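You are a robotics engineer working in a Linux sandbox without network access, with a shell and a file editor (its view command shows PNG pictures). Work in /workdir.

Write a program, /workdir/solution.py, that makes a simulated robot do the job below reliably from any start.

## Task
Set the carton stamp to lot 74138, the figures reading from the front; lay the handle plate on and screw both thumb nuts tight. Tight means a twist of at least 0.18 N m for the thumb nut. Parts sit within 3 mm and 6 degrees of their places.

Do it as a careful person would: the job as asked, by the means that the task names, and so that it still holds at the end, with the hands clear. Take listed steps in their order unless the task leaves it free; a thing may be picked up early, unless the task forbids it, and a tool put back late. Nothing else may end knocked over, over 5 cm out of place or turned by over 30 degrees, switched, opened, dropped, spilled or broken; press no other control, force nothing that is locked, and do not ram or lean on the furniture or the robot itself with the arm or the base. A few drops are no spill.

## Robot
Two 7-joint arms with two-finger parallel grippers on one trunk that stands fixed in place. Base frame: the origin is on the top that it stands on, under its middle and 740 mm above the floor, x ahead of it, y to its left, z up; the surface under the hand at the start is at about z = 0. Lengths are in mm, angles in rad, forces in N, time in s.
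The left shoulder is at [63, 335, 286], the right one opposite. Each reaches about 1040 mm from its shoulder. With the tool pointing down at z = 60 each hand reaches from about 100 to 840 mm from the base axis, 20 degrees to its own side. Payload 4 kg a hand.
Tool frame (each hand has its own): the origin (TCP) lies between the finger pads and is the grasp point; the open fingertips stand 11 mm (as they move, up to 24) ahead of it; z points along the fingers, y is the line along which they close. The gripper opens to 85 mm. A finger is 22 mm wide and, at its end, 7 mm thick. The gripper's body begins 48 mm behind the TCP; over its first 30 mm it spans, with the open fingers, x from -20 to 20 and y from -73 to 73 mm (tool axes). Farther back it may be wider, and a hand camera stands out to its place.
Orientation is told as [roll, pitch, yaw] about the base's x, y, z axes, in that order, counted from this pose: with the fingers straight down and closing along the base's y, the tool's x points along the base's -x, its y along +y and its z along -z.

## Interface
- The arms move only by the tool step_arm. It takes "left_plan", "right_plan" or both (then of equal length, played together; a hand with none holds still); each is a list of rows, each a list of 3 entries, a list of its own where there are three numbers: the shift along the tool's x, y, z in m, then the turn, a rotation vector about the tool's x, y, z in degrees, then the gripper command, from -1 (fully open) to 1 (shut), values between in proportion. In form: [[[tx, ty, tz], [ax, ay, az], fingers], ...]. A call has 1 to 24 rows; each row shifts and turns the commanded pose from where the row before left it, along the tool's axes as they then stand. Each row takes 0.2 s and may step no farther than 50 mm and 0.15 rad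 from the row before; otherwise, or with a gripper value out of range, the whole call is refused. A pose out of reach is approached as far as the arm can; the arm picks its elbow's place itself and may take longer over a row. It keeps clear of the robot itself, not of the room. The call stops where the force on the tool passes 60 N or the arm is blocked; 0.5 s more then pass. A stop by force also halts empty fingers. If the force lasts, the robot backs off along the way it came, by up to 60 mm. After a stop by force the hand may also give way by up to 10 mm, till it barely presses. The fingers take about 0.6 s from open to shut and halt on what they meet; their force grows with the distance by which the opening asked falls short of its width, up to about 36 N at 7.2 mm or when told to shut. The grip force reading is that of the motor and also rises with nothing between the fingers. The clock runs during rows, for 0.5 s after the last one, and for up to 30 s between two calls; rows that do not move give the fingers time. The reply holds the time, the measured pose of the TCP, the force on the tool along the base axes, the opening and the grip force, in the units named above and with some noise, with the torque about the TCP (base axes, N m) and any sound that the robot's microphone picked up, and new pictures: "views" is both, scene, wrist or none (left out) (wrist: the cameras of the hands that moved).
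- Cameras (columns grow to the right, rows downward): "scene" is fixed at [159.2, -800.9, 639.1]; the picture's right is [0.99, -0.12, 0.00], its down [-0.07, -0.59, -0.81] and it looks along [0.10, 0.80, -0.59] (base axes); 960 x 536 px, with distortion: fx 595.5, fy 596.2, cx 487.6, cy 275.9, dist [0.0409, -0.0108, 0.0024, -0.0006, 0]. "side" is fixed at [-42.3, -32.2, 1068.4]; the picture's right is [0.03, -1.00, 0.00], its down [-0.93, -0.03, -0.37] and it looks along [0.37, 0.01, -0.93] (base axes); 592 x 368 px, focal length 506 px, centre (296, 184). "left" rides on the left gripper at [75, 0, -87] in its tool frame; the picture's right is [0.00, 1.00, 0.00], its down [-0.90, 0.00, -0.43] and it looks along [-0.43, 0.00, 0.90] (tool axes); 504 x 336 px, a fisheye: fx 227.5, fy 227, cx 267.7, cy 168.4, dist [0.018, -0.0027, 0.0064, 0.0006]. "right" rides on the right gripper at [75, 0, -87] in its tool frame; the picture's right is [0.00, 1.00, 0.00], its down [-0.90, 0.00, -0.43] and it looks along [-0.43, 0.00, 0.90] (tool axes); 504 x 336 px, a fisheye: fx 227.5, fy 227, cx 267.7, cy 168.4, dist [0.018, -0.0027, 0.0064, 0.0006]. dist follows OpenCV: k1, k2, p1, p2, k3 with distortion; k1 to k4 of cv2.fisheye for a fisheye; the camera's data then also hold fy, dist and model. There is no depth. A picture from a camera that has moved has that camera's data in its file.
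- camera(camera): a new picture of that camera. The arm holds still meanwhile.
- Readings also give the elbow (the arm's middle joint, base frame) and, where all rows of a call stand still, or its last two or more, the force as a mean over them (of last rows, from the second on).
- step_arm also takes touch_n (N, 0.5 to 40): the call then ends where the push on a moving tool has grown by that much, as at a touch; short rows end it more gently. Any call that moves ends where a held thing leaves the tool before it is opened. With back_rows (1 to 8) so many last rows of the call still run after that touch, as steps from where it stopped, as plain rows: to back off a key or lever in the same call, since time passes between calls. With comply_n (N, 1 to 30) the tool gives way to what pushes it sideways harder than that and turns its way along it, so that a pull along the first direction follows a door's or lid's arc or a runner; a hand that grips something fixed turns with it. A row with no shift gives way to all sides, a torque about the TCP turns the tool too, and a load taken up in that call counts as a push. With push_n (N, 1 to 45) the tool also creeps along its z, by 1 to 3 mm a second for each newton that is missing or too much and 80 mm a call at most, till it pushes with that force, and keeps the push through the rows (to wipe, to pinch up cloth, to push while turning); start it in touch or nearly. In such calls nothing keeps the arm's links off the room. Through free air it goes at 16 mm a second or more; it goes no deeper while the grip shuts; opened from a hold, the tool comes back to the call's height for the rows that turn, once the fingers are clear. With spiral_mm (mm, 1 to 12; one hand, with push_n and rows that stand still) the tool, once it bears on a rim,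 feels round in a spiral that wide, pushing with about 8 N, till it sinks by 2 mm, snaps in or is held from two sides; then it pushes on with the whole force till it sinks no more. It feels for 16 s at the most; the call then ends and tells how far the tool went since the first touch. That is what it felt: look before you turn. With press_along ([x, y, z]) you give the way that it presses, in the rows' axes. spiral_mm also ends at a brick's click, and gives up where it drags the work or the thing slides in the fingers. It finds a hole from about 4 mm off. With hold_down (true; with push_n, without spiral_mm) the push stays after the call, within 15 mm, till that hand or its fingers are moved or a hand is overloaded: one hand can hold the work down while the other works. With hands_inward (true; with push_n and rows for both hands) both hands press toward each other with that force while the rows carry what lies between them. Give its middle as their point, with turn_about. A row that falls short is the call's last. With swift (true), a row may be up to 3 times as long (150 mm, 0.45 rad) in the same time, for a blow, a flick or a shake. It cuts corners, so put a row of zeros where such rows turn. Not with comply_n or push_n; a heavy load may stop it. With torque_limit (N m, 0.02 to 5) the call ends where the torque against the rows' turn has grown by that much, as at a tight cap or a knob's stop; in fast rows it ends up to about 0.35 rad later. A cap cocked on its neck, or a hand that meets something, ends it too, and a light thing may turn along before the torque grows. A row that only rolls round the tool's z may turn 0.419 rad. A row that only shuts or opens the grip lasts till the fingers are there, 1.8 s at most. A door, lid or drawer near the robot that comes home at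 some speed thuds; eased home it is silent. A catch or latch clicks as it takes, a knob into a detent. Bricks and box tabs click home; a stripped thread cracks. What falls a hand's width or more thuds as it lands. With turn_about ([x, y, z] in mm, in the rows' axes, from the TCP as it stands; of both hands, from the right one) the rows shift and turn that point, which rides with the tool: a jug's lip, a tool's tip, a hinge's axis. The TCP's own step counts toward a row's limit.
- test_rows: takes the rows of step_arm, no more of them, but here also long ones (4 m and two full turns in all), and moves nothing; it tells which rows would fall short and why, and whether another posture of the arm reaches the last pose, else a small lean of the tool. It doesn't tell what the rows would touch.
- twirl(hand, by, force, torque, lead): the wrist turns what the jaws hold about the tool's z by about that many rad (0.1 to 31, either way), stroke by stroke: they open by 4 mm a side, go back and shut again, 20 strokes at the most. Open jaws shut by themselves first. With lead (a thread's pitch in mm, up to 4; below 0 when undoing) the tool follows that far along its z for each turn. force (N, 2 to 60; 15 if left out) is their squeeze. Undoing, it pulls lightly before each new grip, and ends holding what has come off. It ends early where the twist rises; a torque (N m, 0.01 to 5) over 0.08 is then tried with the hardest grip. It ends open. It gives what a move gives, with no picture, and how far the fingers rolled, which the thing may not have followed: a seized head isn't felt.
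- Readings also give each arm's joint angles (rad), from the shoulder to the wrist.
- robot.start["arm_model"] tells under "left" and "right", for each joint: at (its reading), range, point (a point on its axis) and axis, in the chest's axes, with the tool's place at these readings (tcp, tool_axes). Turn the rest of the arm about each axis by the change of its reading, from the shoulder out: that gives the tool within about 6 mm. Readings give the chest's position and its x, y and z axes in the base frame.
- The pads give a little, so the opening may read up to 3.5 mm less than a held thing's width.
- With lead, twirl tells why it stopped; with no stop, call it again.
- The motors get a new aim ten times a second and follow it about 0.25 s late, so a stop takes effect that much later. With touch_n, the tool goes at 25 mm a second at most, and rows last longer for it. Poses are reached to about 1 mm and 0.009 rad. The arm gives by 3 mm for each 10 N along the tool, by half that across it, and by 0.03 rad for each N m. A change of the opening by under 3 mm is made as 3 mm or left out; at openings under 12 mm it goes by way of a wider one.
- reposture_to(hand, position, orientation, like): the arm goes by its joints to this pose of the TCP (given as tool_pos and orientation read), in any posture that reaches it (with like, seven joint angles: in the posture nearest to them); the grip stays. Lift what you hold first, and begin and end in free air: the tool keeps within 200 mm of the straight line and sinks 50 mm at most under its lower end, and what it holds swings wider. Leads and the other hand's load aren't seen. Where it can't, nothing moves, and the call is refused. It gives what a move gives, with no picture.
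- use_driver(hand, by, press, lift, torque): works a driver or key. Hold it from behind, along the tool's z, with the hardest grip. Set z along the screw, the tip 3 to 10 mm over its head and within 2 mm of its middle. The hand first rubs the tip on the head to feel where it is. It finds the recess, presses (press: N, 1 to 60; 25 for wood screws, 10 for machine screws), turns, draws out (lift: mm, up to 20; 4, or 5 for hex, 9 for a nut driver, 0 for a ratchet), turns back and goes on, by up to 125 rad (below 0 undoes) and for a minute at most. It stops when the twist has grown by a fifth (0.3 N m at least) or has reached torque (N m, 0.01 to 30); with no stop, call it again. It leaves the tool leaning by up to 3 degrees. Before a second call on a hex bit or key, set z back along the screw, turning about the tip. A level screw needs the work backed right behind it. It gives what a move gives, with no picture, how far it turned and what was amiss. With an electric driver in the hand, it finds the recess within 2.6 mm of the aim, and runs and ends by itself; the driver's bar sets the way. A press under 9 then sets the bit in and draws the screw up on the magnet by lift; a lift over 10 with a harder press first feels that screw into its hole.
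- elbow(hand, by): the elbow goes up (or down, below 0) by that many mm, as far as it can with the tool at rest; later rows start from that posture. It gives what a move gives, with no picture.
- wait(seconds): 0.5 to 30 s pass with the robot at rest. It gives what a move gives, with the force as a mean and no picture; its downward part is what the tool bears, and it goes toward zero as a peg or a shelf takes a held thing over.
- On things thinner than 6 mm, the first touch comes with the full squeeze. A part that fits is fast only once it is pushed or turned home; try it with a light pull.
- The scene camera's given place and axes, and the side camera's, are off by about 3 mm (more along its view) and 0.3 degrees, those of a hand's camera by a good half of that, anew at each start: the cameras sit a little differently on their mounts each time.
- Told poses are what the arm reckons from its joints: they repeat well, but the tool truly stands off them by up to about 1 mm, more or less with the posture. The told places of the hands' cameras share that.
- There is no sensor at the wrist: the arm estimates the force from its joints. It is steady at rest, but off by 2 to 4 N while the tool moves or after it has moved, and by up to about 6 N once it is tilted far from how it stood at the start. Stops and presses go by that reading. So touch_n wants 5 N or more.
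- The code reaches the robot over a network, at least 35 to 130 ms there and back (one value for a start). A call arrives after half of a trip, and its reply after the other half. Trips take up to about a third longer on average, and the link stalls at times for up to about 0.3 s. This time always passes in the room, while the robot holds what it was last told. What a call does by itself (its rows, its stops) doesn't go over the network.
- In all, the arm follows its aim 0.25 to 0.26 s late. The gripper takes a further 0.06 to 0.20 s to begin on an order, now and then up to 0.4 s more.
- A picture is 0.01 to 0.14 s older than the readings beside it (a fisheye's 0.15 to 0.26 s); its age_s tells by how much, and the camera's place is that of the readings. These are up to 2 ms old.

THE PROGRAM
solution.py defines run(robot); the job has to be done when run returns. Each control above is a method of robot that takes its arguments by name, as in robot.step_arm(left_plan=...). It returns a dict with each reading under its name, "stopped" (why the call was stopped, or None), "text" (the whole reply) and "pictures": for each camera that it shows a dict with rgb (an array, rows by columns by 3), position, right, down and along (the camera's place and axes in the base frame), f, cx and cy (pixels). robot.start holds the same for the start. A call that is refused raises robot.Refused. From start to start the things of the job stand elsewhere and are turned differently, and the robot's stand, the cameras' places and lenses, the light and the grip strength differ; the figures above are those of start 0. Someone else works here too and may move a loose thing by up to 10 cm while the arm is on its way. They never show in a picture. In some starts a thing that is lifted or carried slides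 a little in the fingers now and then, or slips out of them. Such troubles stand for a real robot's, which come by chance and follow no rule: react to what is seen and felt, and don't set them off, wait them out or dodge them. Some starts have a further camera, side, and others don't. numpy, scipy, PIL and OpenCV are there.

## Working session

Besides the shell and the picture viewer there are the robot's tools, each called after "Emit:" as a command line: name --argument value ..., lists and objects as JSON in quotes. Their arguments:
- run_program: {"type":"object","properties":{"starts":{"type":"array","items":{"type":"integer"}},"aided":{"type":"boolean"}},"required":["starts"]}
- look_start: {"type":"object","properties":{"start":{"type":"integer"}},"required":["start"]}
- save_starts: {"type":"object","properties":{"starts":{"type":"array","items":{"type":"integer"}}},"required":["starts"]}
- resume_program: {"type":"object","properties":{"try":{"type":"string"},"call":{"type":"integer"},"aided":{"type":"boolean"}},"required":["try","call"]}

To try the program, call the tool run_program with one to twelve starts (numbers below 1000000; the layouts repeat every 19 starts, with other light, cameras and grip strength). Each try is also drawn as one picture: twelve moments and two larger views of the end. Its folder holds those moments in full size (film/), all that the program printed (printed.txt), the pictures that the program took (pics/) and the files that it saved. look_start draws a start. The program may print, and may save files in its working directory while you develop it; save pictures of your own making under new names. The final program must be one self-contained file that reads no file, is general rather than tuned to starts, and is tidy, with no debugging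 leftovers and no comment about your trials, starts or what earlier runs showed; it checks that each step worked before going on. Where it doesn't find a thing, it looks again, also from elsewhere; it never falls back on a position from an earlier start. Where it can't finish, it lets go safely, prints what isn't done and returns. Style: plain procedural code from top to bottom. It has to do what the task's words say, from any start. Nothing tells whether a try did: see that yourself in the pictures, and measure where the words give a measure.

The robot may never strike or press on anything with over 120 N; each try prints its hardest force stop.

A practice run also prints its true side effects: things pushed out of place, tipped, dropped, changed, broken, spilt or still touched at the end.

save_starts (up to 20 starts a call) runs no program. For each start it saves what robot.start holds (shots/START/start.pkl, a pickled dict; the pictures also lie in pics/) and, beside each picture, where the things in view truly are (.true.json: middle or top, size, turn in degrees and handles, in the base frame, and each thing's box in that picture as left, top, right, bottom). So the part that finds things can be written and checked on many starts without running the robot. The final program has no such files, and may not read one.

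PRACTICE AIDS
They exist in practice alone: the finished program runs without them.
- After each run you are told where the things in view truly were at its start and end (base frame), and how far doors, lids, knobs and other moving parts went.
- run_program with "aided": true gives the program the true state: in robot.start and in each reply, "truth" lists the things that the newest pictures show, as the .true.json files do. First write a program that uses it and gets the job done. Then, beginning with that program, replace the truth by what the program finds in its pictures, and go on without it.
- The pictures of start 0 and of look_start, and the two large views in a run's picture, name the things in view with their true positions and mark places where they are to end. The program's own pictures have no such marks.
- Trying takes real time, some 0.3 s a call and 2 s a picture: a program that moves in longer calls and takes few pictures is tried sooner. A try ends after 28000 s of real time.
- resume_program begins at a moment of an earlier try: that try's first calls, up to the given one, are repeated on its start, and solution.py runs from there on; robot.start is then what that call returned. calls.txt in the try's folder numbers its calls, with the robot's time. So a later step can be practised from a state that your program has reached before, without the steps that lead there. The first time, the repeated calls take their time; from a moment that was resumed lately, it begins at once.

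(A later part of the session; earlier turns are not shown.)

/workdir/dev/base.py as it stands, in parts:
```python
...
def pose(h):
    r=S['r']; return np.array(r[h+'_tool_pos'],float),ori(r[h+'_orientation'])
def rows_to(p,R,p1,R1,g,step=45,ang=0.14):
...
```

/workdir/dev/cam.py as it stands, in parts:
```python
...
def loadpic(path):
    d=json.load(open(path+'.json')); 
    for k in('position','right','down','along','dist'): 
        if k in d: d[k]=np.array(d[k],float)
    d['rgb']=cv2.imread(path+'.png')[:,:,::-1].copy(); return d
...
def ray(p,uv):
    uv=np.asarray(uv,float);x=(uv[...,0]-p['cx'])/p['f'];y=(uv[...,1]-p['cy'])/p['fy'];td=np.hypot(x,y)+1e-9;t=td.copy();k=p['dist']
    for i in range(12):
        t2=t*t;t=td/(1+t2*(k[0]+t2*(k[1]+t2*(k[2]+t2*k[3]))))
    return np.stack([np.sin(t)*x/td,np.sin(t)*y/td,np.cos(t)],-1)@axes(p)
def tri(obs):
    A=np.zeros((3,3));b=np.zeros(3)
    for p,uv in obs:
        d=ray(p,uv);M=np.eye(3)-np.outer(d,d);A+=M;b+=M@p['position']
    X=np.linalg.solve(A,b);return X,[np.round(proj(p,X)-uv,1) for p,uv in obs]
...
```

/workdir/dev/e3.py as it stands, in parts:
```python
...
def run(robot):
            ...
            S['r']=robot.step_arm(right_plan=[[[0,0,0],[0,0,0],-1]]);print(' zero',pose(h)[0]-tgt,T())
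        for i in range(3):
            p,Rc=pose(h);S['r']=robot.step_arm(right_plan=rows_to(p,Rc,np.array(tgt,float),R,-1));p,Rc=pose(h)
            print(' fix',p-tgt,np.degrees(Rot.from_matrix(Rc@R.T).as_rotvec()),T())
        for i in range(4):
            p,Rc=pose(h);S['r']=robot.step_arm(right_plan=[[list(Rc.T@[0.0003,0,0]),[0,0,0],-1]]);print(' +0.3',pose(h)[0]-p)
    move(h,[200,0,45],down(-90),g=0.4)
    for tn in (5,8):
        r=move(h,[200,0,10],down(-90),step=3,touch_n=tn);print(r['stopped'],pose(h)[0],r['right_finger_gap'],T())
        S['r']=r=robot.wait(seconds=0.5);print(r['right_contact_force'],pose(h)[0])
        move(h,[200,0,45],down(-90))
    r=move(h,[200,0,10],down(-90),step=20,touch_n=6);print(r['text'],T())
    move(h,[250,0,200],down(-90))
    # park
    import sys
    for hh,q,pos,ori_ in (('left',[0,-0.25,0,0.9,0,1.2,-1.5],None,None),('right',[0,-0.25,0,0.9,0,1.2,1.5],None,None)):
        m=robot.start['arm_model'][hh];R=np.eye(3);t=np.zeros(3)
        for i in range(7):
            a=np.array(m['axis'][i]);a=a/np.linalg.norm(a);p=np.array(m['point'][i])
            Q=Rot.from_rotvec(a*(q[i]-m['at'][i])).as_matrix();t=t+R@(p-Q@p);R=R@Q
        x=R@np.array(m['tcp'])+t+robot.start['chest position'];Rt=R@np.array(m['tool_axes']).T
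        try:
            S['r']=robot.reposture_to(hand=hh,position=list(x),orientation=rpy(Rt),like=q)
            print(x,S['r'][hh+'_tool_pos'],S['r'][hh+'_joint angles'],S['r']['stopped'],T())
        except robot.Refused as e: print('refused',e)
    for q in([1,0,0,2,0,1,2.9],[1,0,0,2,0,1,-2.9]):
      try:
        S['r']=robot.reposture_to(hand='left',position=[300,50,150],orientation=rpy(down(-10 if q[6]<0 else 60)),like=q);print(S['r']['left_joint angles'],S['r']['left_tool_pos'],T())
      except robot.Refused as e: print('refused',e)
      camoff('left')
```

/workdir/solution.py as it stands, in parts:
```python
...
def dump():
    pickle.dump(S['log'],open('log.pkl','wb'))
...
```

```bash
cd /workdir; cat > t.py <<'E'
import sys; sys.path.insert(0,'dev')
from cam import *
np.set_printoptions(precision=1,suppress=True,linewidth=150)
P='runs/002_start0/pics/'
a,b,c,d=[loadpic(P+n+'_right') for n in('005','008','010','012')]
h=lambda x,y:np.array([x,y])/2
print('bottom right',tri([(a,h(269,157)),(c,h(331,745-672)),(d,h(1212-1008,835-672)),(b,h(1135-1008,128))]))
print('bottom left',tri([(a,h(802,115)),(c,h(926,742-672)),(d,h(1886-1008,786-672)),(b,h(1689-1008,11))]))
print('top right',tri([(b,h(1110-1008,513)),(loadpic('shots/0/pics/000_right'),np.array([168,326.]))]))
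print('wall corner',tri([(a,h(948,337)),(b,h(1940-1008,312))]))
p=loadpic('runs/003_start0/pics/027_left');
for uv,pp in ((h(1110-1008,513),b),(h(996,1168-672),c)):
    r=ray(pp,uv);n=np.array([-np.sin(np.radians(5)),np.cos(np.radians(5)),0])
    for side in(-210,210):
        t=(side-(pp['position']-[575,-35,0])@n)/(r@n);print(side,pp['position']+t*r)
E
python3 t.py
cat > dev/p1_motion.py <<'E'
"""Set the carton stamp to its lot number, lay the handle plate on and tighten both thumb nuts.

Lengths are in mm and angles in rad. A pose is a 4 x 4 matrix in the robot's base frame.
"""
import itertools

import cv2
import numpy as np
from scipy import ndimage
from scipy.spatial.transform import Rotation

LOT = "74138"
HANDS = ("left", "right")
OTHER = {"left": "right", "right": "left"}
X, Y, Z = np.eye(3)
DOWN = np.diag([-1.0, 1.0, -1.0])
FULL_GAP = 85.0
REST = {"left": [0, -0.25, 0, 0.9, 0, 1.2, -1.0], "right": [0, -0.25, 0, 0.9, 0, 1.2, 1.0]}

state = {}  # the robot, its newest readings, and per hand: arm model, aim, finger order, camera mount
world = {}  # what has been seen: fixed furniture as boxes, and the loose things


class Trouble(Exception):
    """A step did not work; the caller looks again and tries anew."""


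# ---------------------------------------------------------------- geometry

def unit(v):
    return v / (np.linalg.norm(v, axis=-1, keepdims=True) + 1e-12)


def rot(vector):
    """Rotation matrices of rotation vectors."""
    vector = np.array(vector, float)
    return Rotation.from_rotvec(vector.reshape(-1, 3)).as_matrix().reshape(vector.shape + (3,))


def rotvec(matrix):
    """Rotation vectors of rotation matrices."""
    return Rotation.from_matrix(matrix.reshape(-1, 3, 3)).as_rotvec().reshape(matrix.shape[:-1])


def about(axis, angle):
    return rot(np.multiply.outer(angle, axis))


def pose(turn=np.eye(3), place=(0, 0, 0)):
    turn, place = np.asarray(turn), np.asarray(place, float)
    result = np.zeros(np.broadcast_shapes(turn.shape[:-2], place.shape[:-1]) + (4, 4))
    result[..., :3, :3], result[..., :3, 3], result[..., 3, 3] = turn, place, 1
    return result


def shift(*place):
    return pose(place=place)


def inverse(frame):
    return np.linalg.inv(frame)


def carry(frame, points):
    """Points given in a frame (or in each of many frames), in the frame's parent."""
    return np.asarray(points, float) @ np.swapaxes(frame[..., :3, :3], -1, -2) + frame[..., None, :3, 3]


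def spot(frame, point):
    return frame[..., :3, :3] @ np.asarray(point, float) + frame[..., :3, 3]


def heading(vector):
    return np.arctan2(vector[..., 1], vector[..., 0])


def lean(frame):
    """Angle between a frame's z and the vertical."""
    return np.arccos(np.clip(frame[..., 2, 2], -1, 1))


def apart(a, b):
    """Distance and angle between two poses."""
    turn = b[..., :3, :3] @ np.swapaxes(a[..., :3, :3], -1, -2)
    angle = np.arccos(np.clip((np.trace(turn, axis1=-2, axis2=-1) - 1) / 2, -1, 1))
    return np.linalg.norm(b[..., :3, 3] - a[..., :3, 3], axis=-1), angle


def glide(a, b, steps, long_way=False):
    """Poses on a straight way from a (left out) to b, turning about the vertical and tilting evenly."""
    turn = b[:3, :3] @ a[:3, :3].T
    quaternion = Rotation.from_matrix(turn).as_quat(canonical=True)
    twist = 2 * np.arctan2(quaternion[2], quaternion[3])
    tilt = rotvec(about(Z, -twist) @ turn)
    if long_way:
        twist -= 2 * np.pi * np.sign(twist)
    share = np.arange(1, steps + 1) / steps
    return pose(about(Z, share * twist) @ about(tilt, share) @ a[:3, :3],
                a[:3, 3] + np.outer(share, b[:3, 3] - a[:3, 3]))


def lifted(frame, height):
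    """The pose, raised to that height if it is lower."""
    return shift(0, 0, max(0.0, height - frame[2, 3])) @ frame


# ---------------------------------------------------------------- arm kinematics

def arm_model(start, hand):
    told = start["arm_model"][hand]
    chest = pose(np.array(start["chest axes"]).T, start["chest position"])
    axes, points = unit(np.array(told["axis"]) @ chest[:3, :3].T), carry(chest, told["point"])
    twists = np.zeros((7, 4, 4))
    twists[:, :3, :3] = np.cross(np.eye(3), axes[:, None])
    twists[:, :3, 3] = np.cross(points, axes)
    tool = chest @ pose(rot(rotvec(np.array(told["tool_axes"]).T)), told["tcp"])
    return dict(at=np.array(told["at"]), range=np.array(told["range"]), axes=axes, points=points,
                twists=twists, tool=tool)


def forward(hand, joints):
    """Tool poses, joint axes and joint points for rows of joint angles."""
    arm = state[hand]["arm"]
    change = (np.atleast_2d(joints) - arm["at"])[..., None, None]
    frame, axes, points = np.tile(np.eye(4), (len(change), 1, 1)), [], []
    for i, twist in enumerate(arm["twists"]):
        axes.append(frame[:, :3, :3] @ arm["axes"][i])
        points.append(spot(frame, arm["points"][i]))
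        frame = frame @ (np.eye(4) + np.sin(change[:, i]) * twist + (1 - np.cos(change[:, i])) * twist @ twist)
    return frame @ arm["tool"], np.stack(axes, 1), np.stack(points, 1)


def converge(hand, joints, goals, rounds):
    """Move rows of joint angles toward their goal poses by the smallest steps, as the arm does."""
    for _ in range(rounds):
        tool, axes, points = forward(hand, joints)
        turn = goals[:, :3, :3] @ np.swapaxes(tool[:, :3, :3], 1, 2)
        error = np.hstack([(goals - tool)[:, :3, 3] / 1000, (turn - np.swapaxes(turn, 1, 2))[:, [2, 0, 1], [1, 2, 0]] / 2])
        rates = np.concatenate([np.cross(axes, tool[:, None, :3, 3] - points) / 1000, axes], 2)
        step = rates @ np.linalg.solve(np.swapaxes(rates, 1, 2) @ rates + 1e-5 * np.eye(6), error[..., None])
        joints = joints + np.clip(step[..., 0], -0.5, 0.5)
    return joints


def euler_zyz(turn, branch):
    first = np.arctan2(branch * turn[:, 1, 2], branch * turn[:, 0, 2])
    second = branch * np.arccos(np.clip(turn[:, 2, 2], -1, 1))
    return np.stack([first, second, np.arctan2(branch * turn[:, 2, 1], -branch * turn[:, 2, 0])], 1)


def wrist_span(hand, goals):
    """The way from the shoulder to the wrist for tool poses, and the lengths of upper arm and forearm."""
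    tool, _, points = forward(hand, np.zeros(7))
    shoulder, elbow, wrist = points[0, [1, 3, 5]]
    span = goals[..., :3, 3] - goals[..., :3, 2] * (tool[0, 2, 3] - wrist[2]) - shoulder
    return span, elbow[2] - shoulder[2], wrist[2] - elbow[2]


def in_reach(hand, goals):
    """A quick test that the elbow need be neither folded up nor stretched out."""
    span, upper, fore = wrist_span(hand, goals)
    length = np.linalg.norm(span, axis=-1)
    bend = np.arccos(np.clip((length ** 2 - upper ** 2 - fore ** 2) / (2 * upper * fore), -1, 1))
    return (bend > 0.4) & (bend < state[hand]["arm"]["range"][3, 1] - 0.04)


def postures(hand, goals):
    """Several elbow-up postures for each of the tool poses: an array of goals x postures x 7."""
    straight, axes, _ = forward(hand, np.zeros(7))
    signs = np.sign(axes[0].sum(1))
    span, upper, fore = wrist_span(hand, goals)
    length = np.linalg.norm(span, axis=1)
    bend = np.arccos(np.clip((length ** 2 - upper ** 2 - fore ** 2) / (2 * upper * fore), -0.95, 0.99))
    rise = np.arctan2(fore * np.sin(bend), upper + fore * np.cos(bend))
    plane = about(Z, heading(span)) @ about(Y, np.arccos(span[:, 2] / length) - rise)
    found = []
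    for swivel, branch in itertools.product((0.02, -0.35, 0.35), (1, -1)):
        shoulder = rot(unit(span) * swivel) @ plane
        one, two = euler_zyz(shoulder, 1), euler_zyz(shoulder, -1)
        first = np.where((np.abs(one).sum(1) < np.abs(two).sum(1))[:, None], one, two)
        wrist = np.swapaxes(shoulder @ about(Y, bend), 1, 2) @ goals[:, :3, :3] @ straight[0, :3, :3].T
        found.append(np.column_stack([first, bend, euler_zyz(wrist, branch)]) * signs)
    joints = converge(hand, np.stack(found, 1).reshape(-1, 7), np.repeat(goals, len(found), 0), 4)
    return ((joints + np.pi) % (2 * np.pi) - np.pi).reshape(len(goals), -1, 7)


def trace(hand, joints, paths):
    """Follow each path from its row of joint angles: how far the joints stay from their ends, and the last angles."""
    low, high = state[hand]["arm"]["range"].T
    boxes = fixed_boxes(hand)
    margin, bones = np.full(len(joints), 0.5), []
    for goals in np.swapaxes(paths, 0, 1):
        before, joints = joints, converge(hand, joints, goals, 2)
        tool, _, points = forward(hand, joints)
        distance, angle = apart(tool, goals)
        margin = np.minimum(margin, np.minimum(joints - low, high - joints).min(1))
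        margin[(distance > 2) | (angle > 0.02) | (np.abs(joints - before).max(1) > 0.9)] = -1
        bones.append(arm_spheres(points)[:, 3:])
    margin[clearance(np.stack(bones, 1), boxes).min(1) < 10] = -1
    return margin, joints


# ---------------------------------------------------------------- keeping clear

def box(frame, centre, size):
    return frame @ shift(*centre), np.array(size, float) / 2


def box_distance(points, frame, half):
    beyond = np.abs((points - frame[:3, 3]) @ frame[:3, :3]) - half
    return np.linalg.norm(np.maximum(beyond, 0), axis=-1) + np.minimum(beyond.max(-1), 0)


def clearance(spheres, boxes):
    """For sets of spheres (x, y, z, radius), the least gap to the table and the boxes, counted up to 30 mm."""
    flat = spheres.reshape(-1, 4)
    gaps = np.minimum(flat[:, 2] - flat[:, 3], 30.0)
    x, y, z, reach = np.ascontiguousarray(flat.T) + np.array([[0], [0], [0], [30.0]])
    for frame, half in boxes:
        extent = np.abs(frame[:3, :3]) @ half
        near = np.flatnonzero((z - reach < frame[2, 3] + extent[2]) & (np.abs(y - frame[1, 3]) - reach < extent[1]))
        near = near[np.abs(x[near] - frame[0, 3]) - reach[near] < extent[0]]
        gaps[near] = np.minimum(gaps[near], box_distance(flat[near, :3], frame, half) - flat[near, 3])
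    return gaps.reshape(spheres.shape[:-1]).min(-1)


def moved_spheres(frames, spheres):
    points = carry(frames, spheres[:, :3])
    return np.concatenate([points, np.broadcast_to(spheres[:, 3:], points.shape[:-1] + (1,))], -1)


def fingertip(gap):
    """How far the fingertips stand ahead of the TCP at that opening."""
    return np.sqrt(57.2 ** 2 - (gap / 2 - 4.9) ** 2) - 32.3


def hand_spheres(gap):
    """The hand and wrist as spheres in the tool frame; all but the fingers have some room to spare."""
    tip, pad = fingertip(gap), gap / 2
    knee, hip = np.array([pad + 19, tip - 47]), np.array([66 + gap / 20, -57 - gap / 3])
    half = [(x, pad + y, tip - z, 0) for x in (-11, -4, 4, 11) for y, z in ((0, 0), (7, 0), (13, 6))]
    half += [(x, pad + y, tip - z, 0) for x in (-11, 11) for y in (0, 13) for z in (9, 18, 27, 36)]
    half += [(x, *(knee + share * (hip - knee)), 14) for x in (-8, 8) for share in (0, 0.33, 0.67, 1)]
    half += [(x, pad + 6, tip - 47, 9) for x in (-12, 12)]
    half += [(0, 12, -68, 22), (0, 26, -85, 24), (-43, 9, -90, 18), (-43, 9, -108, 18), (78, 6, -90, 24),
             (58, 28, -152, 28)]
    spheres = half + [(x, -y, z, r) for x, y, z, r in half]
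    spheres += [(52, 0, -108, 16), (62, 0, -152, 28), (0, 0, -118, 48), (0, 0, -155, 50), (0, 0, -200, 54),
                (0, 0, -255, 56), (0, 0, -310, 60)]
    return np.array(spheres, float)


def arm_spheres(points):
    """Spheres along upper arm and forearm, from the points of the joints."""
    shares = np.array([0.0, 0.33, 0.67])[:, None]
    bones = [points[:, None, a] + shares * (points[:, None, b] - points[:, None, a]) for a, b in ((1, 3), (3, 5))]
    centres = np.concatenate(bones + [points[:, None, 5]], 1)
    return np.concatenate([centres, np.full(centres.shape[:2] + (1,), 58.0)], 2)


def bar(a, b, width):
    """A box along the line from a to b."""
    along = unit(b - a)
    side = unit(np.cross(along, [0.01, 1, 0.02]))
    return box(pose(np.column_stack([side, np.cross(along, side), along]), (a + b) / 2), (0, 0, 0),
               (width, width, np.linalg.norm(b - a)))


def fixed_boxes(hand):
    """The tall things that the whole arm has to keep off: walls, leaflet, the stand and the other arm."""
    tool, _, points = forward(OTHER[hand], joints_of(OTHER[hand]))
    chain = [points[0, 0] * [1, 1, 0], points[0, 1] + 50 * Z, points[0, 3], points[0, 5], tool[0, :3, 3]]
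    stand = [box(np.eye(4), (-10, 0, 55), (190, 100, 110)), bar(100 * Z, np.array([-160.0, 0, 700]), 70)]
    return world["tall"] + stand + [bar(a, b, 104) for a, b in zip(chain, chain[1:])]


def obstacles(hand, but=()):
    """Everything that a hand has to keep off, as boxes."""
    shoulder = state[hand]["arm"]["points"][0]
    boxes = fixed_boxes(hand) + [bar(shoulder * [1, 1, 0], shoulder + 190 * Z, 100)] + world["low"]
    for thing in world["things"]:
        if not any(thing is other for other in but):
            boxes += thing_boxes(thing)
    return boxes


def hand_clearance(frames, gap, boxes):
    return clearance(moved_spheres(frames, hand_spheres(gap)), boxes)


# ---------------------------------------------------------------- moving

def joints_of(hand):
    return np.array(state["readings"][hand + "_joint angles"])


def tool_of(hand):
    readings = state["readings"]
    return pose(Rotation.from_euler("xyz", readings[hand + "_orientation"]).as_matrix() @ DOWN, readings[hand + "_tool_pos"])


def gap_of(hand):
    return state["readings"][hand + "_finger_gap"]


def note(hand, reply, aim=None):
    """Keep a reply's readings, and the pose that the hand is now told to hold."""
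    state["readings"] = reply
    state[hand]["aim"] = tool_of(hand)
    if aim is not None and not reply["stopped"]:
        distance, angle = apart(aim, tool_of(hand))
        if distance < 4 and angle < 0.04:
            state[hand]["aim"] = aim
    return reply


def rows_along(hand, path, stride):
    """Rows of step_arm that lead through the poses, and the pose after each row."""
    rows, reached, here = [], [], state[hand]["aim"]
    for goal in path:
        distance, angle = apart(here, goal)
        for there in glide(here, goal, max(1, int(np.ceil(max(distance / stride, angle / 0.14))))):
            step = inverse(here) @ there
            rows.append([(step[:3, 3] / 1000).tolist(), np.degrees(rotvec(step[:3, :3])).tolist(), state[hand]["grip"]])
            reached.append(there)
            here = there
    return rows, reached


def follow(hand, path, stride=45.0, **options):
    """Lead the tool through the poses; returns why it stopped early, or None."""
    rows, reached = rows_along(hand, path, stride)
    for first in range(0, len(rows), 24):
        reply = state["robot"].step_arm(**{hand + "_plan": rows[first:first + 24]}, **options)
        if note(hand, reply, reached[first:first + 24][-1])["stopped"]:
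            return reply["stopped"]
    return None


def move(hand, path, stride=45.0):
    """Lead the tool through free air."""
    stopped = follow(hand, path, stride)
    if stopped or apart(tool_of(hand), path[-1])[0] > 5:
        raise Trouble(f"the {hand} hand did not get where it was sent ({stopped})")


def set_gap(hand, gap):
    """Order an opening of the fingers; it is made with the next move."""
    state[hand]["grip"] = float(np.clip(1 - 2 * gap / FULL_GAP, -1, 1))


def fingers(hand, gap):
    set_gap(hand, gap)
    follow(hand, [state[hand]["aim"]])


def reachable(hand, path):
    """Ask the robot whether it can follow the poses from where it stands."""
    rows, here = [], state[hand]["aim"]
    for there in path[np.unique(np.linspace(0, len(path) - 1, 24).round().astype(int))]:
        step = inverse(here) @ there
        rows.append([(step[:3, 3] / 1000).tolist(), np.degrees(rotvec(step[:3, :3])).tolist(), state[hand]["grip"]])
        here = there
    return "fall short" not in state["robot"].test_rows(**{hand + "_plan": rows})["text"]


def route(corners, long_way=False, stride=45.0):
    """Closely spaced poses through the corners, the first left out."""
    legs = []
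    for a, b in zip(corners, corners[1:]):
        distance, angle = apart(a, b)
        turning = long_way and angle > 0.8
        steps = int(np.ceil(max(distance / stride, (2 * np.pi - angle if turning else angle) / 0.13)))
        legs += list(glide(a, b, steps, turning)) if distance > 0.01 or angle > 1e-4 else []
    return np.array(legs or [corners[-1]])


def swing_is_clear(hand, start, end):
    """Whether the arm keeps well off everything when its joints go straight from one posture to another."""
    tools, _, points = forward(hand, np.linspace(start, end, 40))
    gaps = hand_clearance(tools, FULL_GAP, obstacles(hand))
    return gaps.min() > 20 and tools[:, 2, 3].min() > 130 and clearance(arm_spheres(points)[:, 3:], fixed_boxes(hand)).min() > 15


def swing(hand, joints):
    goal = forward(hand, joints)[0][0]
    angles = Rotation.from_matrix(goal[:3, :3] @ DOWN).as_euler("xyz")
    try:
        reply = state["robot"].reposture_to(hand=hand, position=goal[:3, 3].tolist(), orientation=angles.tolist(),
                                            like=[float(angle) for angle in joints])
    except state["robot"].Refused:
        return False
    return not note(hand, reply, goal)["stopped"]


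def raised(hand, joints, height):
    """The posture after the tool has gone straight up to that height, with the way there; None if it cannot."""
    here = forward(hand, joints)[0][0]
    path = route([here, lifted(here, height)])
    margin, after = trace(hand, joints[None], path[None])
    return (after[0], path) if margin[0] > 0.01 else None


def repose(hand, joints):
    """Take another posture by way of the free air above the table."""
    for height, detour in itertools.product((170, 240, 330), (False, True)):
        start, end = raised(hand, joints_of(hand), height), raised(hand, joints, height)
        if start is None or end is None:
            continue
        stops = [start[0], end[0]]
        if detour:
            stops.insert(1, np.r_[0, 0.1, 0, 1.45, 0, 1.3, (start[0][6] + end[0][6]) / 2])
        if all(swing_is_clear(hand, a, b) for a, b in zip(stops, stops[1:])):
            if tool_of(hand)[2, 3] < height - 5:
                move(hand, start[1])
            if all(swing(hand, stop) for stop in stops[1:]):
                return
    raise Trouble(f"the {hand} arm finds no way to another posture")


def rest(hand):
    """Fold an idle arm up high, out of the other one's way."""
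    if np.abs(joints_of(hand) - REST[hand])[:6].max() > 0.2:
        repose(hand, np.r_[REST[hand][:6], np.clip(joints_of(hand)[6], -2, 2)])


def go(hand, path, joints):
    """Bring the empty hand to the first pose of a path, in a posture from which the whole path can be followed."""
    here, boxes, gap = state[hand]["aim"], obstacles(hand), max(gap_of(hand), (1 - state[hand]["grip"]) * FULL_GAP / 2)
    least = min(12.0, hand_clearance(np.array([here, path[0]]), gap, boxes).min() - 1)
    if here[2, 3] < 600:
        for long_way, height in itertools.product((False, True), (0, 110, 160, 230, 320)):
            way = route([here, lifted(here, height), lifted(path[0], height), path[0]], long_way)
            if hand_clearance(way, gap, boxes).min() < least:
                continue
            whole = np.concatenate([way, path[1:]])
            if trace(hand, joints_of(hand)[None], whole[None])[0][0] > 0.04 and reachable(hand, whole):
                return move(hand, way)
    repose(hand, joints)
    way = route([state[hand]["aim"], path[0]])
    if not reachable(hand, np.concatenate([way, path[1:]])):
        raise Trouble(f"the {hand} arm cannot follow its path")
    move(hand, way)


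def best_path(hand, paths, costs):
    """Of equally long paths, the cheapest that the arm can follow: its cost, its index and a posture to begin in."""
    joints = postures(hand, paths[:, 0])
    count = joints.shape[1]
    margin = trace(hand, joints.reshape(-1, 7), np.repeat(paths, count, 0))[0].reshape(-1, count)
    effort = np.abs(joints - joints_of(hand))[..., [0, 2, 4, 6]].max(2) * 0.3 + 0.1 * np.abs(joints[..., [2, 4]]).sum(2)
    total = np.where(margin > 0.05, np.asarray(costs)[:, None] + effort + 4 * np.maximum(0.25 - margin, 0), np.inf)
    index, variant = np.unravel_index(total.argmin(), total.shape)
    return total[index, variant], index, joints[index, variant]


def resting_cost(hand):
    """What it costs to bring an arm down from its rest."""
    return 1.5 * (tool_of(hand)[2, 3] > 600)


def begin(robot):
    state.update(robot=robot, readings=robot.start)
    world.update(tall=[], low=[], things=[])
    for hand in HANDS:
        state[hand] = dict(arm=arm_model(robot.start, hand), aim=tool_of(hand), grip=-1.0, mount=NOMINAL_MOUNT)


E
```

```text
bottom right (array([ 501.1, -251.6,    3.2]), [array([-0.7, -0.1]), array([0.8, 0.3]), array([-0.6,  0.6]), array([ 0.5, -0.6])])
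bottom left (array([462. , 165.5,   4.1]), [array([-0.9, -0.9]), array([0.2, 0.6]), array([0.6, 0.6]), array([ 0.4, -0.2])])
top right (array([ 648.2, -240.7,  262. ]), [array([-1. , -2.9]), array([0.9, 3.3])])
wall corner (array([678.5, 496.6,  57.5]), [array([ 0.6, -0.5]), array([-0.7,  0.6])])
-210 [ 650.5 -239.2  265.6]
210 [336.6 154.9 289.7]
-210 [ 291.5 -270.6  295.9]
210 [606.5 178.6 265.1]
```

```bash
cd /workdir; cat > dev/p2_camera.py <<'E'
# ---------------------------------------------------------------- hand cameras

NOMINAL_MOUNT = pose(about(Y, np.radians(-25.5)) @ about(Z, np.pi / 2), (75, 0, -87))


def view_of(hand, picture, tool, gap):
    """A picture with its lens and the pose of the tool that carried the camera."""
    return dict(hand=hand, tool=tool, gap=gap, rgb=picture["rgb"], focal=np.array([picture["f"], picture["fy"]]),
                centre=np.array([picture["cx"], picture["cy"]]), dist=np.array(picture["dist"]),
                camera=tool @ state[hand]["mount"])


def snap(hand):
    picture = state["robot"].camera(camera=hand)["pictures"][hand]
    return view_of(hand, picture, tool_of(hand), gap_of(hand))


def bend_of(view, angle):
    square, (a, b, c, d) = angle * angle, view["dist"]
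    return 1 + square * (a + square * (b + square * (c + square * d)))


def project(view, points):
    """Pixels of points in the base frame."""
    local = (points - view["camera"][:3, 3]) @ view["camera"][:3, :3]
    radius = np.hypot(local[..., 0], local[..., 1]) + 1e-9
    angle = np.arctan2(radius, local[..., 2])
    return local[..., :2] * (angle * bend_of(view, angle) / radius)[..., None] * view["focal"] + view["centre"]


def rays(view, pixels):
    """Unit directions of pixels in the base frame."""
    flat = (pixels - view["centre"]) / view["focal"]
    radius = np.linalg.norm(flat, axis=-1) + 1e-9
    angle = radius
    for _ in range(6):
        angle = radius / bend_of(view, angle)
    local = np.concatenate([flat * (np.sin(angle) / radius)[..., None], np.cos(angle)[..., None]], -1)
    return local @ view["camera"][:3, :3].T


def blocked(eye, points, boxes):
    """Whether a box stands between the eye (or each of many eyes) and each point."""
    hidden = np.zeros(np.broadcast_shapes(eye.shape, points.shape)[:-1], bool)
    for frame, half in boxes:
        start, way = (eye - frame[:3, 3]) @ frame[:3, :3], (points - eye) @ frame[:3, :3] + 1e-9
        one, two = (-half - start) / way, (half - start) / way
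        enter, leave = np.minimum(one, two).max(-1), np.maximum(one, two).min(-1)
        hidden |= (enter < leave) & (enter < 0.998) & (leave > 0)
    return hidden


def look_at(target, distance, earlier=(), hands=HANDS, facing=None, but=()):
    """Take a picture of a point from about that distance, from a direction unlike those of earlier views."""
    tilts = [np.zeros(3)] + [0.35 * sign * axis for axis in (X, Y) for sign in (1, -1)]
    turns = np.array([about(Z, yaw) @ rot(tilt) @ DOWN for yaw in np.arange(12) * np.pi / 6 for tilt in tilts])
    sights = unit(np.array([(0, 0.05, 1), (0, -0.3, 1), (0.45, -0.15, 1), (-0.45, -0.15, 1), (0, 0.3, 1)]))
    offsets = carry(NOMINAL_MOUNT, sights * distance)
    tools = pose(turns[:, None], target - np.einsum("tij,sj->tsi", turns, offsets)).reshape(-1, 4, 4)
    eyes = spot(tools, NOMINAL_MOUNT[:3, 3])
    ways = unit(eyes - target)
    costs = 1.5 * np.abs(np.arccos(ways[:, 2]) - 0.5) + 1.2 * (np.pi - lean(tools))
    if facing is not None:
        costs = 6 * np.arccos(ways @ unit(facing)) + 0.5 * (np.pi - lean(tools))
    for view in earlier:
        costs += 8 * np.maximum(0.8 - np.arccos(np.clip(ways @ unit(view["camera"][:3, 3] - target), -1, 1)), 0)
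    options = []
    for hand in hands:
        boxes = obstacles(hand)
        usable = in_reach(hand, tools) & (ways[:, 2] > 0.5) & (hand_clearance(tools, FULL_GAP, boxes) > 18)
        usable &= ~blocked(eyes, target, world["tall"] + boxes[len(world["tall"]):][:7])
        total = costs + 2.0 * blocked(eyes, target, obstacles(hand, but)) + resting_cost(hand)
        total += 0.3 * apart(tools, state[hand]["aim"])[1] * (resting_cost(hand) == 0)
        picks = np.flatnonzero(usable)[np.argsort(total[usable])][:40]
        if len(picks):
            cost, index, joints = best_path(hand, tools[picks, None], total[picks])
            options.append((cost, hand, tools[picks[index]], joints))
    for cost, hand, tool, joints in sorted(options, key=lambda option: option[0]):
        if np.isfinite(cost):
            rest(OTHER[hand])
            set_gap(hand, FULL_GAP)
            go(hand, tool[None], joints)
            return snap(hand)
    raise Trouble("no camera can be brought to look there")


E
cat > dev/harness.py <<'E'


# ======== development harness (not part of the final program)
import pickle as _pk, time as _tm, traceback as _tb
np.set_printoptions(precision=2, suppress=True, linewidth=170)
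_LOG = []
_run, _snap = run, snap
def snap(hand):
    v = _snap(hand)
    _LOG.append(dict(view={k: x for k, x in v.items()}, truth=_W.truth, call=_W.n, time=state["readings"]["time"], tag=_tb.extract_stack()[-2].name))
    return v
class _W:
    n = 0; truth = None
    def __init__(s, r): s.r = r; s.start = r.start; s.Refused = r.Refused
    def __getattr__(s, name):
        f = getattr(s.r, name)
        def g(**k):
            _W.n += 1
            try: out = f(**k)
            except s.r.Refused as e:
                print(f'   [{_W.n}] {name} REFUSED', e); raise
            if 'truth' in out: _W.truth = out['truth']
            if name == 'test_rows':
                if 'short' in out['text']: print(f'   [{_W.n}] test', out['text'][:200])
            elif name != 'camera':
                h = k.get('hand') or ('left' if 'left_plan' in k else 'right' if 'right_plan' in k else 'right')
                extra = {a: b for a, b in k.items() if a not in ('left_plan', 'right_plan', 'hand', 'position', 'orientation', 'like')}
                known = ('left_', 'right_', 'chest', 'time', 'left joints', 'right joints')
                more = [l for l in out['text'].split('\n') if not l.startswith(known)]
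                print(f'   [{_W.n}] t={out["time"]} {name} {h[0]} {extra or ""} p={out[h + "_tool_pos"]} o={out[h + "_orientation"]} gap={out[h + "_finger_gap"]} F={out[h + "_contact_force"]}', *[m[:260] for m in more])
            return out
        return g
def run(robot):
    t0 = _tm.time()
    try: _run(_W(robot))
    finally:
        print('real', round(_tm.time() - t0), 'cpu', round(_tm.process_time()))
        _pk.dump(dict(log=_LOG, start={k: v for k, v in robot.start.items() if k != 'pictures'}), open('log.pkl', 'wb'))
E
cat > dev/collect.py <<'E'
def thing_boxes(t): return t['boxes']
def run(robot):
    begin(robot)
    T=robot.start['truth']
    def fr(t): return pose(about(Z,np.radians(t['yaw'])),t['centre'])
    def learn(T):
        for t in T:
            if any(np.allclose(t['centre'],u['centre'],atol=2) and t['name']==u['name'] for u in world['things']): continue
            t=dict(t)
            if t['name']=='stamp leaflet':
                F=fr(t)@shift(0,0,-133)
                world['tall'].append(box(F@pose(about(X,np.radians(60.5)),(0,-93,0)),(0,155,-20),(440,330,50))); t['boxes']=[]
            elif t['name']=='handle plate': t['boxes']=[box(fr(t),(0,0,0),(192,64,70))]
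            elif t['name'].startswith('figure'): t['boxes']=[box(fr(t),(0,0,0),(40,40,40))]
            else: t['boxes']=[box(fr(t),(0,0,0),t['size'])]
            if t['name']=='setting cradle':
                world['tall']+= [box(np.eye(4),(t['centre'][0]+450,0,500),(100,3000,1000)),box(np.eye(4),(0,t['centre'][1]+650,500),(3000,100,1000))]
            world['things'].append(t)
    learn(T)
    def survey(h,y):
        g=pose(DOWN,(290,y,330))
        c,i,j=best_path(h,g[None,None],[0]); go(h,g[None],j); snap(h); learn(_W.truth)
    survey('right',-470); survey('left',330); survey('left',130); survey('left',-70); rest('left'); survey('right',-270); survey('right',-70); survey('right',130)
    things=[t for t in world['things'] if t['name'] in('type holder','thumb nut','handle plate') or t['name'].split()[1] in('seven','four','one','three','eight')]
    for t in sorted(things,key=lambda t:t['centre'][1]):
        views=[]; c=np.array(t['centre'])
        if t['name']=='type holder': c[2]=27
        print(t['name'],c)
        for k in range(3 if t['tilt'] or not t['name'].startswith('figure') or c[2]<30 else 2):
            try: 
                views.append(look_at(c,230 if t['name']=='handle plate' else 190 if t['name']=='type holder' else 170,views,but=[t])); _LOG[-1]['about']=t
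            except Trouble as e: print('TROUBLE',e)
E
cat dev/p1_motion.py dev/p2_camera.py dev/collect.py dev/harness.py > solution.py
```

```text
(no output)
```

Emit:
run_program --starts '[0]' --aided true

```text
start 0: the program crashed; ended at 16 s after 4 calls; force stops 0; side effects: none; picture: runs/005_start0/film.png
truly, at the start (base frame, mm): figure seven type middle [452.0, 289.0, 10.0], turned 23.0 degrees; figure four type middle [372.0, 218.0, 31.0], turned -78.0 degrees; figure one type middle [310.0, 402.0, 13.0], turned 21.0 degrees; figure three type middle [217.0, 259.0, 10.0], turned 177.0 degrees; figure eight type middle [314.0, 154.0, 31.0], turned -78.0 degrees; handle plate middle [275.0, -249.0, 43.0], turned 172.0 degrees; thumb nut middle [279.0, -382.0, 11.0], turned -65.0 degrees; thumb nut middle [396.0, -166.0, 12.0], turned -125.0 degrees; stamp leaflet middle [575.0, -35.0, 133.0], turned -85.0 degrees; figure zero type middle [352.0, 316.0, 31.0], turned -78.0 degrees; type holder middle [348.0, -20.0, 41.0], turned -90.0 degrees; setting cradle middle [348.0, -20.0, 12.0], turned -90.0 degrees; figure two type middle [383.0, 169.0, 31.0], turned -78.0 degrees; type rack middle [333.0, 235.0, 11.0], turned -78.0 degrees; stamp parts board middle [342.0, -274.0, 9.0], turned -95.0 degrees; figure five type middle [293.0, 252.0, 31.0], turned -78.0 degrees
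truly, at the end (base frame, mm): figure seven type middle [452.0, 289.0, 10.0], turned 23.0 degrees; figure four type middle [372.0, 218.0, 31.0], turned -78.0 degrees; figure one type middle [310.0, 402.0, 13.0], turned 21.0 degrees; figure three type middle [217.0, 259.0, 10.0], turned 177.0 degrees; figure eight type middle [314.0, 154.0, 31.0], turned -78.0 degrees; handle plate middle [275.0, -249.0, 43.0], turned 172.0 degrees; thumb nut middle [279.0, -382.0, 11.0], turned -65.0 degrees; thumb nut middle [396.0, -166.0, 12.0], turned -125.0 degrees; figure zero type middle [352.0, 316.0, 31.0], turned -78.0 degrees; figure two type middle [383.0, 169.0, 31.0], turned -78.0 degrees; type rack middle [333.0, 235.0, 11.0], turned -78.0 degrees; figure five type middle [293.0, 252.0, 31.0], turned -78.0 degrees; teal t-shirt middle [322.0, -649.0, 35.0], its own corners (two of the hem, then the upper outer ends) [[347.0, -709.0, 1.0], [300.0, -658.0, 1.0], [333.0, -543.0, 1.0], [361.0, -624.0, 1.0]], the middle of its top edge [343.0, -633.0, 77.0], 17% lying open; stamp parts board middle [342.0, -274.0, 9.0], turned -95.0 degrees; stamp leaflet middle [575.0, -35.0, 133.0], turned -85.0 degrees
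   [1] t=15.3 reposture_to r  p=[290.5, -470.5, 329.7] o=[0.0, 0.003, 0.002] gap=85.3 F=[1.1, 1.9, 0.1]
   [3] t=16.1 step_arm r  p=[290.5, -470.4, 329.7] o=[0.0, 0.003, 0.002] gap=85.3 F=[1.1, 1.7, 0.1]
real 21 cpu 1
Traceback (most recent call last):
  File "solution.py", line 621, in run
    try: _run(_W(robot))
         ~~~~^^^^^^^^^^^
  File "solution.py", line 577, in run
    survey('right',-470); survey('left',330); survey('left',130); survey('left',-70); rest('left'); survey('right',-270); survey('right',-70); survey('right',130)
    ~~~~~~^^^^^^^^^^^^^^
  File "solution.py", line 576, in survey
    c,i,j=best_path(h,g[None,None],[0]); go(h,g[None],j); snap(h); learn(_W.truth)
                                                                   ~~~~~^^^^^^^^^^
  File "solution.py", line 569, in learn
    else: t['boxes']=[box(fr(t),(0,0,0),t['size'])]
                          ~~^^^
  File "solution.py", line 559, in fr
    def fr(t): return pose(about(Z,np.radians(t['yaw'])),t['centre'])
                                              ~^^^^^^^
KeyError: 'yaw'
```

```bash
cd /workdir; python3 - <<'E'
s=open('dev/collect.py').read()
s=s.replace("            if any(np.allclose","            if 'yaw' not in t: print('other',t['name'],t.get('centre')); continue\n            if any(np.allclose")
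s=s.replace("""        g=pose(DOWN,(290,y,330))
        c,i,j=best_path(h,g[None,None],[0]); go(h,g[None],j); snap(h); learn(_W.truth)""","""        g=np.array([pose(about(Z,a)@DOWN,(300,y,330)) for a in(-np.pi/2,np.pi/2)])
        c,i,j=best_path(h,g[:,None],[0,0.5]); go(h,g[i][None],j); snap(h); learn(_W.truth)""")
s=s.replace("survey('right',-470); survey('left',330); survey('left',130); survey('left',-70); rest('left'); survey('right',-270); survey('right',-70); survey('right',130)","survey('right',-470); survey('left',330); survey('left',130); rest('left'); survey('right',-270); survey('right',-70)")
open('dev/collect.py','w').write(s)
E
cat dev/p1_motion.py dev/p2_camera.py dev/collect.py dev/harness.py > solution.py
```

```text
(no output)
```

Emit:
run_program --starts '[0,2]' --aided true

```text
start 0: the program ran to its end; ended at 101 s after 97 calls; force stops 0; side effects: none; picture: runs/006_start0/film.png
truly, at the start (base frame, mm): figure seven type middle [452.0, 289.0, 10.0], turned 23.0 degrees; figure four type middle [372.0, 218.0, 31.0], turned -78.0 degrees; figure one type middle [310.0, 402.0, 13.0], turned 21.0 degrees; figure three type middle [217.0, 259.0, 10.0], turned 177.0 degrees; figure eight type middle [314.0, 154.0, 31.0], turned -78.0 degrees; handle plate middle [275.0, -249.0, 43.0], turned 172.0 degrees; thumb nut middle [279.0, -382.0, 11.0], turned -65.0 degrees; thumb nut middle [396.0, -166.0, 12.0], turned -125.0 degrees; stamp leaflet middle [575.0, -35.0, 133.0], turned -85.0 degrees; figure zero type middle [352.0, 316.0, 31.0], turned -78.0 degrees; type holder middle [348.0, -20.0, 41.0], turned -90.0 degrees; setting cradle middle [348.0, -20.0, 12.0], turned -90.0 degrees; figure two type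 middle [383.0, 169.0, 31.0], turned -78.0 degrees; type rack middle [333.0, 235.0, 11.0], turned -78.0 degrees; stamp parts board middle [342.0, -274.0, 9.0], turned -95.0 degrees; figure five type middle [293.0, 252.0, 31.0], turned -78.0 degrees
truly, at the end (base frame, mm): figure seven type middle [452.0, 289.0, 10.0], turned 23.0 degrees; figure four type middle [372.0, 218.0, 31.0], turned -78.0 degrees; figure one type middle [310.0, 402.0, 13.0], turned 21.0 degrees; figure three type middle [217.0, 259.0, 10.0], turned 177.0 degrees; figure eight type middle [314.0, 154.0, 31.0], turned -78.0 degrees; handle plate middle [275.0, -249.0, 43.0], turned 172.0 degrees; thumb nut middle [279.0, -382.0, 11.0], turned -65.0 degrees; thumb nut middle [396.0, -166.0, 12.0], turned -125.0 degrees; figure zero type middle [352.0, 316.0, 31.0], turned -78.0 degrees; figure five type middle [293.0, 252.0, 31.0], turned -78.0 degrees; type rack middle [333.0, 235.0, 11.0], turned -78.0 degrees; figure two type middle [383.0, 169.0, 31.0], turned -78.0 degrees; type holder middle [348.0, -20.0, 41.0], turned -90.0 degrees; setting cradle middle [348.0, -20.0, 12.0], turned -90.0 degrees
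 t=47.8 step_arm r  p=[402.4, -145.5, 110.7] o=[0.003, 0.0, -2.419] gap=85.3 F=[-0.2, 0.9, -0.9]
   [44] t=52.5 step_arm r  p=[425.5, -97.6, 74.1] o=[0.0, 0.0, 0.0] gap=85.3 F=[-0.8, 0.5, 0.1]
type holder [348. -20.  27.]
   [47] t=53.6 step_arm r  p=[371.2, -98.4, 107.2] o=[0.0, -0.004, -0.002] gap=85.3 F=[0.6, 0.7, -1.4]
   [50] t=55.1 step_arm r  p=[371.0, 56.3, 106.4] o=[-0.004, 0.002, -0.002] gap=85.3 F=[-0.3, -0.9, 0.5]
   [53] t=59.3 step_arm r  p=[401.4, -81.3, 106.9] o=[-0.005, 0.004, -2.093] gap=85.3 F=[0.1, 2.0, -0.4]
figure eight type [314. 154.  31.]
   [56] t=60.8 step_arm r  p=[358.0, 93.3, 93.1] o=[0.002, -0.005, -2.095] gap=85.3 F=[-0.4, 0.2, 1.3]
   [59] t=62.3 step_arm r  p=[237.7, 161.0, 93.4] o=[0.002, -0.001, -2.092] gap=85.3 F=[0.2, 0.2, -0.7]
figure four type [372. 218.  31.]
   [62] t=63.6 step_arm r  p=[296.0, 225.3, 93.4] o=[-0.002, -0.004, -2.093] gap=85.3 F=[-1.2, -0.8, 1.3]
   [65] t=65.1 step_arm r  p=[415.6, 156.1, 93.3] o=[-0.003, -0.002, -2.093] gap=85.3 F=[-1.1, 2.8, 0.0]
figure three type [217. 259.  10.]
   [68] t=67.0 step_arm r  p=[223.8, 182.8, 72.9] o=[-0.002, 0.003, -2.616] gap=85.3 F=[-0.2, -1.2, -0.6]
   [71] t=69.6 step_arm r  p=[215.6, 239.4, 103.7] o=[0.0, -0.349, -1.567] gap=85.3 F=[-1.2, 1.4, 0.1]
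   [73] t=71.1 step_arm r  p=[214.4, 237.5, 171.9] o=[0.0, -0.347, -1.567] gap=85.3 F=[-2.1, -0.4, 0.4]
   [74] t=74.3 reposture_to r  p=[208.3, 184.7, 169.5] o=[0.0, -0.002, -0.524] gap=85.3 F=[-0.3, 0.8, 0.5]
   [76] t=75.5 step_arm r  p=[208.0, 184.1, 71.5] o=[-0.002, -0.002, -0.524] gap=85.3 F=[-1.1, 0.7, 2.1]
figure seven type [452. 289.  10.]
   [79] t=78.6 step_arm r  p=[383.2, 259.5, 71.0] o=[-0.004, -0.006, -1.574] gap=85.3 F=[-1.2, -0.4, -1.1]
   [82] t=81.1 step_arm r  p=[424.3, 240.2, 86.6] o=[-0.353, -0.002, -2.62] gap=85.3 F=[-1.9, 2.6, -0.6]
   [85] t=86.4 step_arm r  p=[439.2, 265.4, 67.4] o=[-0.004, -0.351, 1.045] gap=85.3 F=[-0.1, -0.3, 0.8]
figure one type [310. 402.  13.]
   [88] t=88.5 step_arm r  p=[310.2, 420.6, 106.4] o=[0.003, -0.351, 1.569] gap=85.3 F=[-0.6, 0.7, 1.1]
   [90] t=89.9 step_arm r  p=[309.6, 420.1, 169.8] o=[0.004, -0.351, 1.567] gap=85.3 F=[0.2, 0.4, 0.8]
   [91] t=97.5 reposture_to r  p=[321.4, 422.0, 170.5] o=[0.002, 0.351, -2.096] gap=85.3 F=[0.0, 0.4, -0.3]
   [93] t=98.8 step_arm r  p=[322.0, 423.7, 65.7] o=[0.0, 0.354, -2.096] gap=85.3 F=[-0.3, -0.8, 1.2]
   [96] t=101.4 step_arm r  p=[266.2, 341.9, 74.7] o=[0.002, 0.0, -1.046] gap=85.3 F=[0.8, 1.7, 0.4]
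real 185 cpu 4

start 2: the program ran to its end; ended at 92 s after 90 calls; force stops 0; side effects: none; picture: runs/006_start2/film.png
truly, at the start (base frame, mm): figure seven type middle [268.0, 260.0, 31.0], turned -90.0 degrees; figure four type middle [268.0, 210.0, 31.0], turned -90.0 degrees; figure one type middle [201.0, 430.0, 20.0], turned -11.0 degrees; figure three type middle [198.0, 210.0, 31.0], turned -90.0 degrees; figure eight type middle [297.0, 111.0, 10.0], turned 0.0 degrees; handle plate middle [230.0, -191.0, 23.0], turned -16.0 degrees; thumb nut middle [275.0, -178.0, 16.0], turned -87.0 degrees; thumb nut middle [251.0, -388.0, 11.0], turned -126.0 degrees; stamp leaflet middle [486.0, 85.0, 133.0], turned -91.0 degrees; type holder middle [248.0, -20.0, 41.0], turned -90.0 degrees; setting cradle middle [248.0, -20.0, 12.0], turned -90.0 degrees; figure zero type middle [268.0, 310.0, 31.0], turned -90.0 degrees; figure two type middle [268.0, 160.0, 31.0], turned -90.0 degrees; figure five type middle [198.0, 260.0, 31.0], turned -90.0 degrees; type rack middle [233.0, 235.0, 11.0], turned -90.0 degrees; stamp parts board middle [266.0, -276.0, 9.0], turned -97.0 degrees
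truly, at the end (base frame, mm): figure seven type middle [268.0, 260.0, 31.0], turned -90.0 degrees; figure four type middle [268.0, 210.0, 31.0], turned -90.0 degrees; figure one type middle [201.0, 430.0, 20.0], turned -11.0 degrees; figure three type middle [198.0, 210.0, 31.0], turned -90.0 degrees; figure eight type middle [297.0, 111.0, 10.0], turned 0.0 degrees; handle plate middle [230.0, -191.0, 23.0], turned -16.0 degrees; thumb nut middle [275.0, -178.0, 16.0], turned -87.0 degrees; thumb nut middle [251.0, -388.0, 11.0], turned -126.0 degrees; figure zero type middle [268.0, 310.0, 31.0], turned -90.0 degrees; figure five type middle [198.0, 260.0, 31.0], turned -90.0 degrees; type rack middle [233.0, 235.0, 11.0], turned -90.0 degrees; figure two type middle [268.0, 160.0, 31.0], turned -90.0 degrees; stamp leaflet middle [486.0, 85.0, 133.0], turned -91.0 degrees; type holder middle [248.0, -20.0, 41.0], turned -90.0 degrees; setting cradle middle [248.0, -20.0, 12.0], turned -90.0 degrees
166]
   [41] t=51.5 step_arm r  p=[303.1, -109.2, 77.9] o=[0.0, 0.0, 0.007] gap=85.2 F=[-0.1, -0.7, 0.5] head pan, tilt: [0.047, 1.166]
   [44] t=55.8 step_arm r  p=[265.1, -194.5, 109.3] o=[0.002, -0.349, -2.091] gap=85.2 F=[1.1, -0.8, -0.4] head pan, tilt: [0.047, 1.166]
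type holder [248. -20.  27.]
   [47] t=57.4 step_arm r  p=[300.9, -79.7, 106.8] o=[-0.002, -0.001, -2.091] gap=85.2 F=[0.3, -1.7, 0.4] head pan, tilt: [0.047, 1.166]
   [50] t=59.2 step_arm r  p=[167.4, -3.4, 106.4] o=[0.0, -0.001, -2.089] gap=85.2 F=[1.1, -0.7, 0.5] head pan, tilt: [0.047, 1.166]
   [53] t=63.5 step_arm r  p=[167.1, -38.6, 106.1] o=[0.002, -0.003, 2.096] gap=85.2 F=[0.5, -0.2, 1.2] head pan, tilt: [0.047, 1.166]
figure eight type [297. 111.  10.]
   [56] t=65.7 step_arm r  p=[296.1, 104.7, 72.6] o=[0.002, 0.002, 1.574] gap=85.2 F=[1.0, -0.5, 1.7] head pan, tilt: [0.047, 1.166]
   [59] t=69.8 step_arm r  p=[334.9, 110.9, 49.3] o=[0.002, 0.0, -3.142] gap=85.2 F=[1.0, -0.5, 0.2] head pan, tilt: [0.047, 1.166]
   [62] t=72.2 step_arm r  p=[238.6, 110.1, 85.4] o=[0.354, 0.003, -2.618] gap=85.2 F=[-0.5, 0.0, 0.9] head pan, tilt: [0.047, 1.166]
figure four type [268. 210.  31.]
   [65] t=74.0 step_arm r  p=[205.7, 253.7, 91.3] o=[0.005, -0.003, -2.614] gap=85.2 F=[0.8, -2.4, 0.7] head pan, tilt: [0.047, 1.166]
   [68] t=75.6 step_arm r  p=[274.6, 134.3, 92.4] o=[-0.001, 0.0, -2.613] gap=85.2 F=[0.6, -1.2, 0.8] head pan, tilt: [0.047, 1.166]
figure three type [198. 210.  31.]
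   [71] t=76.8 step_arm r  p=[205.3, 134.0, 92.6] o=[0.004, 0.002, -2.615] gap=85.2 F=[0.6, -0.7, 0.8] head pan, tilt: [0.047, 1.166]
   [74] t=79.6 step_arm r  p=[195.5, 214.3, 92.6] o=[0.0, -0.004, -1.562] gap=85.2 F=[1.0, -0.9, 0.6] head pan, tilt: [0.047, 1.166]
figure seven type [268. 260.  31.]
   [77] t=80.8 step_arm r  p=[266.0, 264.5, 93.0] o=[-0.005, -0.005, -1.566] gap=85.2 F=[-0.5, -1.2, 0.4] head pan, tilt: [0.047, 1.166]
   [80] t=83.5 step_arm r  p=[274.5, 184.2, 92.7] o=[0.0, -0.003, -2.618] gap=85.2 F=[2.2, -1.0, 1.1] head pan, tilt: [0.047, 1.166]
figure one type [201. 430.  20.]
   [83] t=85.5 step_arm r  p=[207.0, 354.2, 80.5] o=[0.003, -0.005, -2.618] gap=85.2 F=[0.2, -0.5, 0.5] head pan, tilt: [0.047, 1.166]
   [86] t=88.4 step_arm r  p=[198.3, 452.7, 69.5] o=[0.0, 0.347, -1.565] gap=85.2 F=[1.5, -0.1, 1.8] head pan, tilt: [0.047, 1.166]
   [89] t=91.9 step_arm r  p=[247.9, 400.5, 95.0] o=[0.348, -0.002, 0.004] gap=85.2 F=[0.9, 0.2, -0.6] head pan, tilt: [0.047, 1.166]
real 168 cpu 3
```

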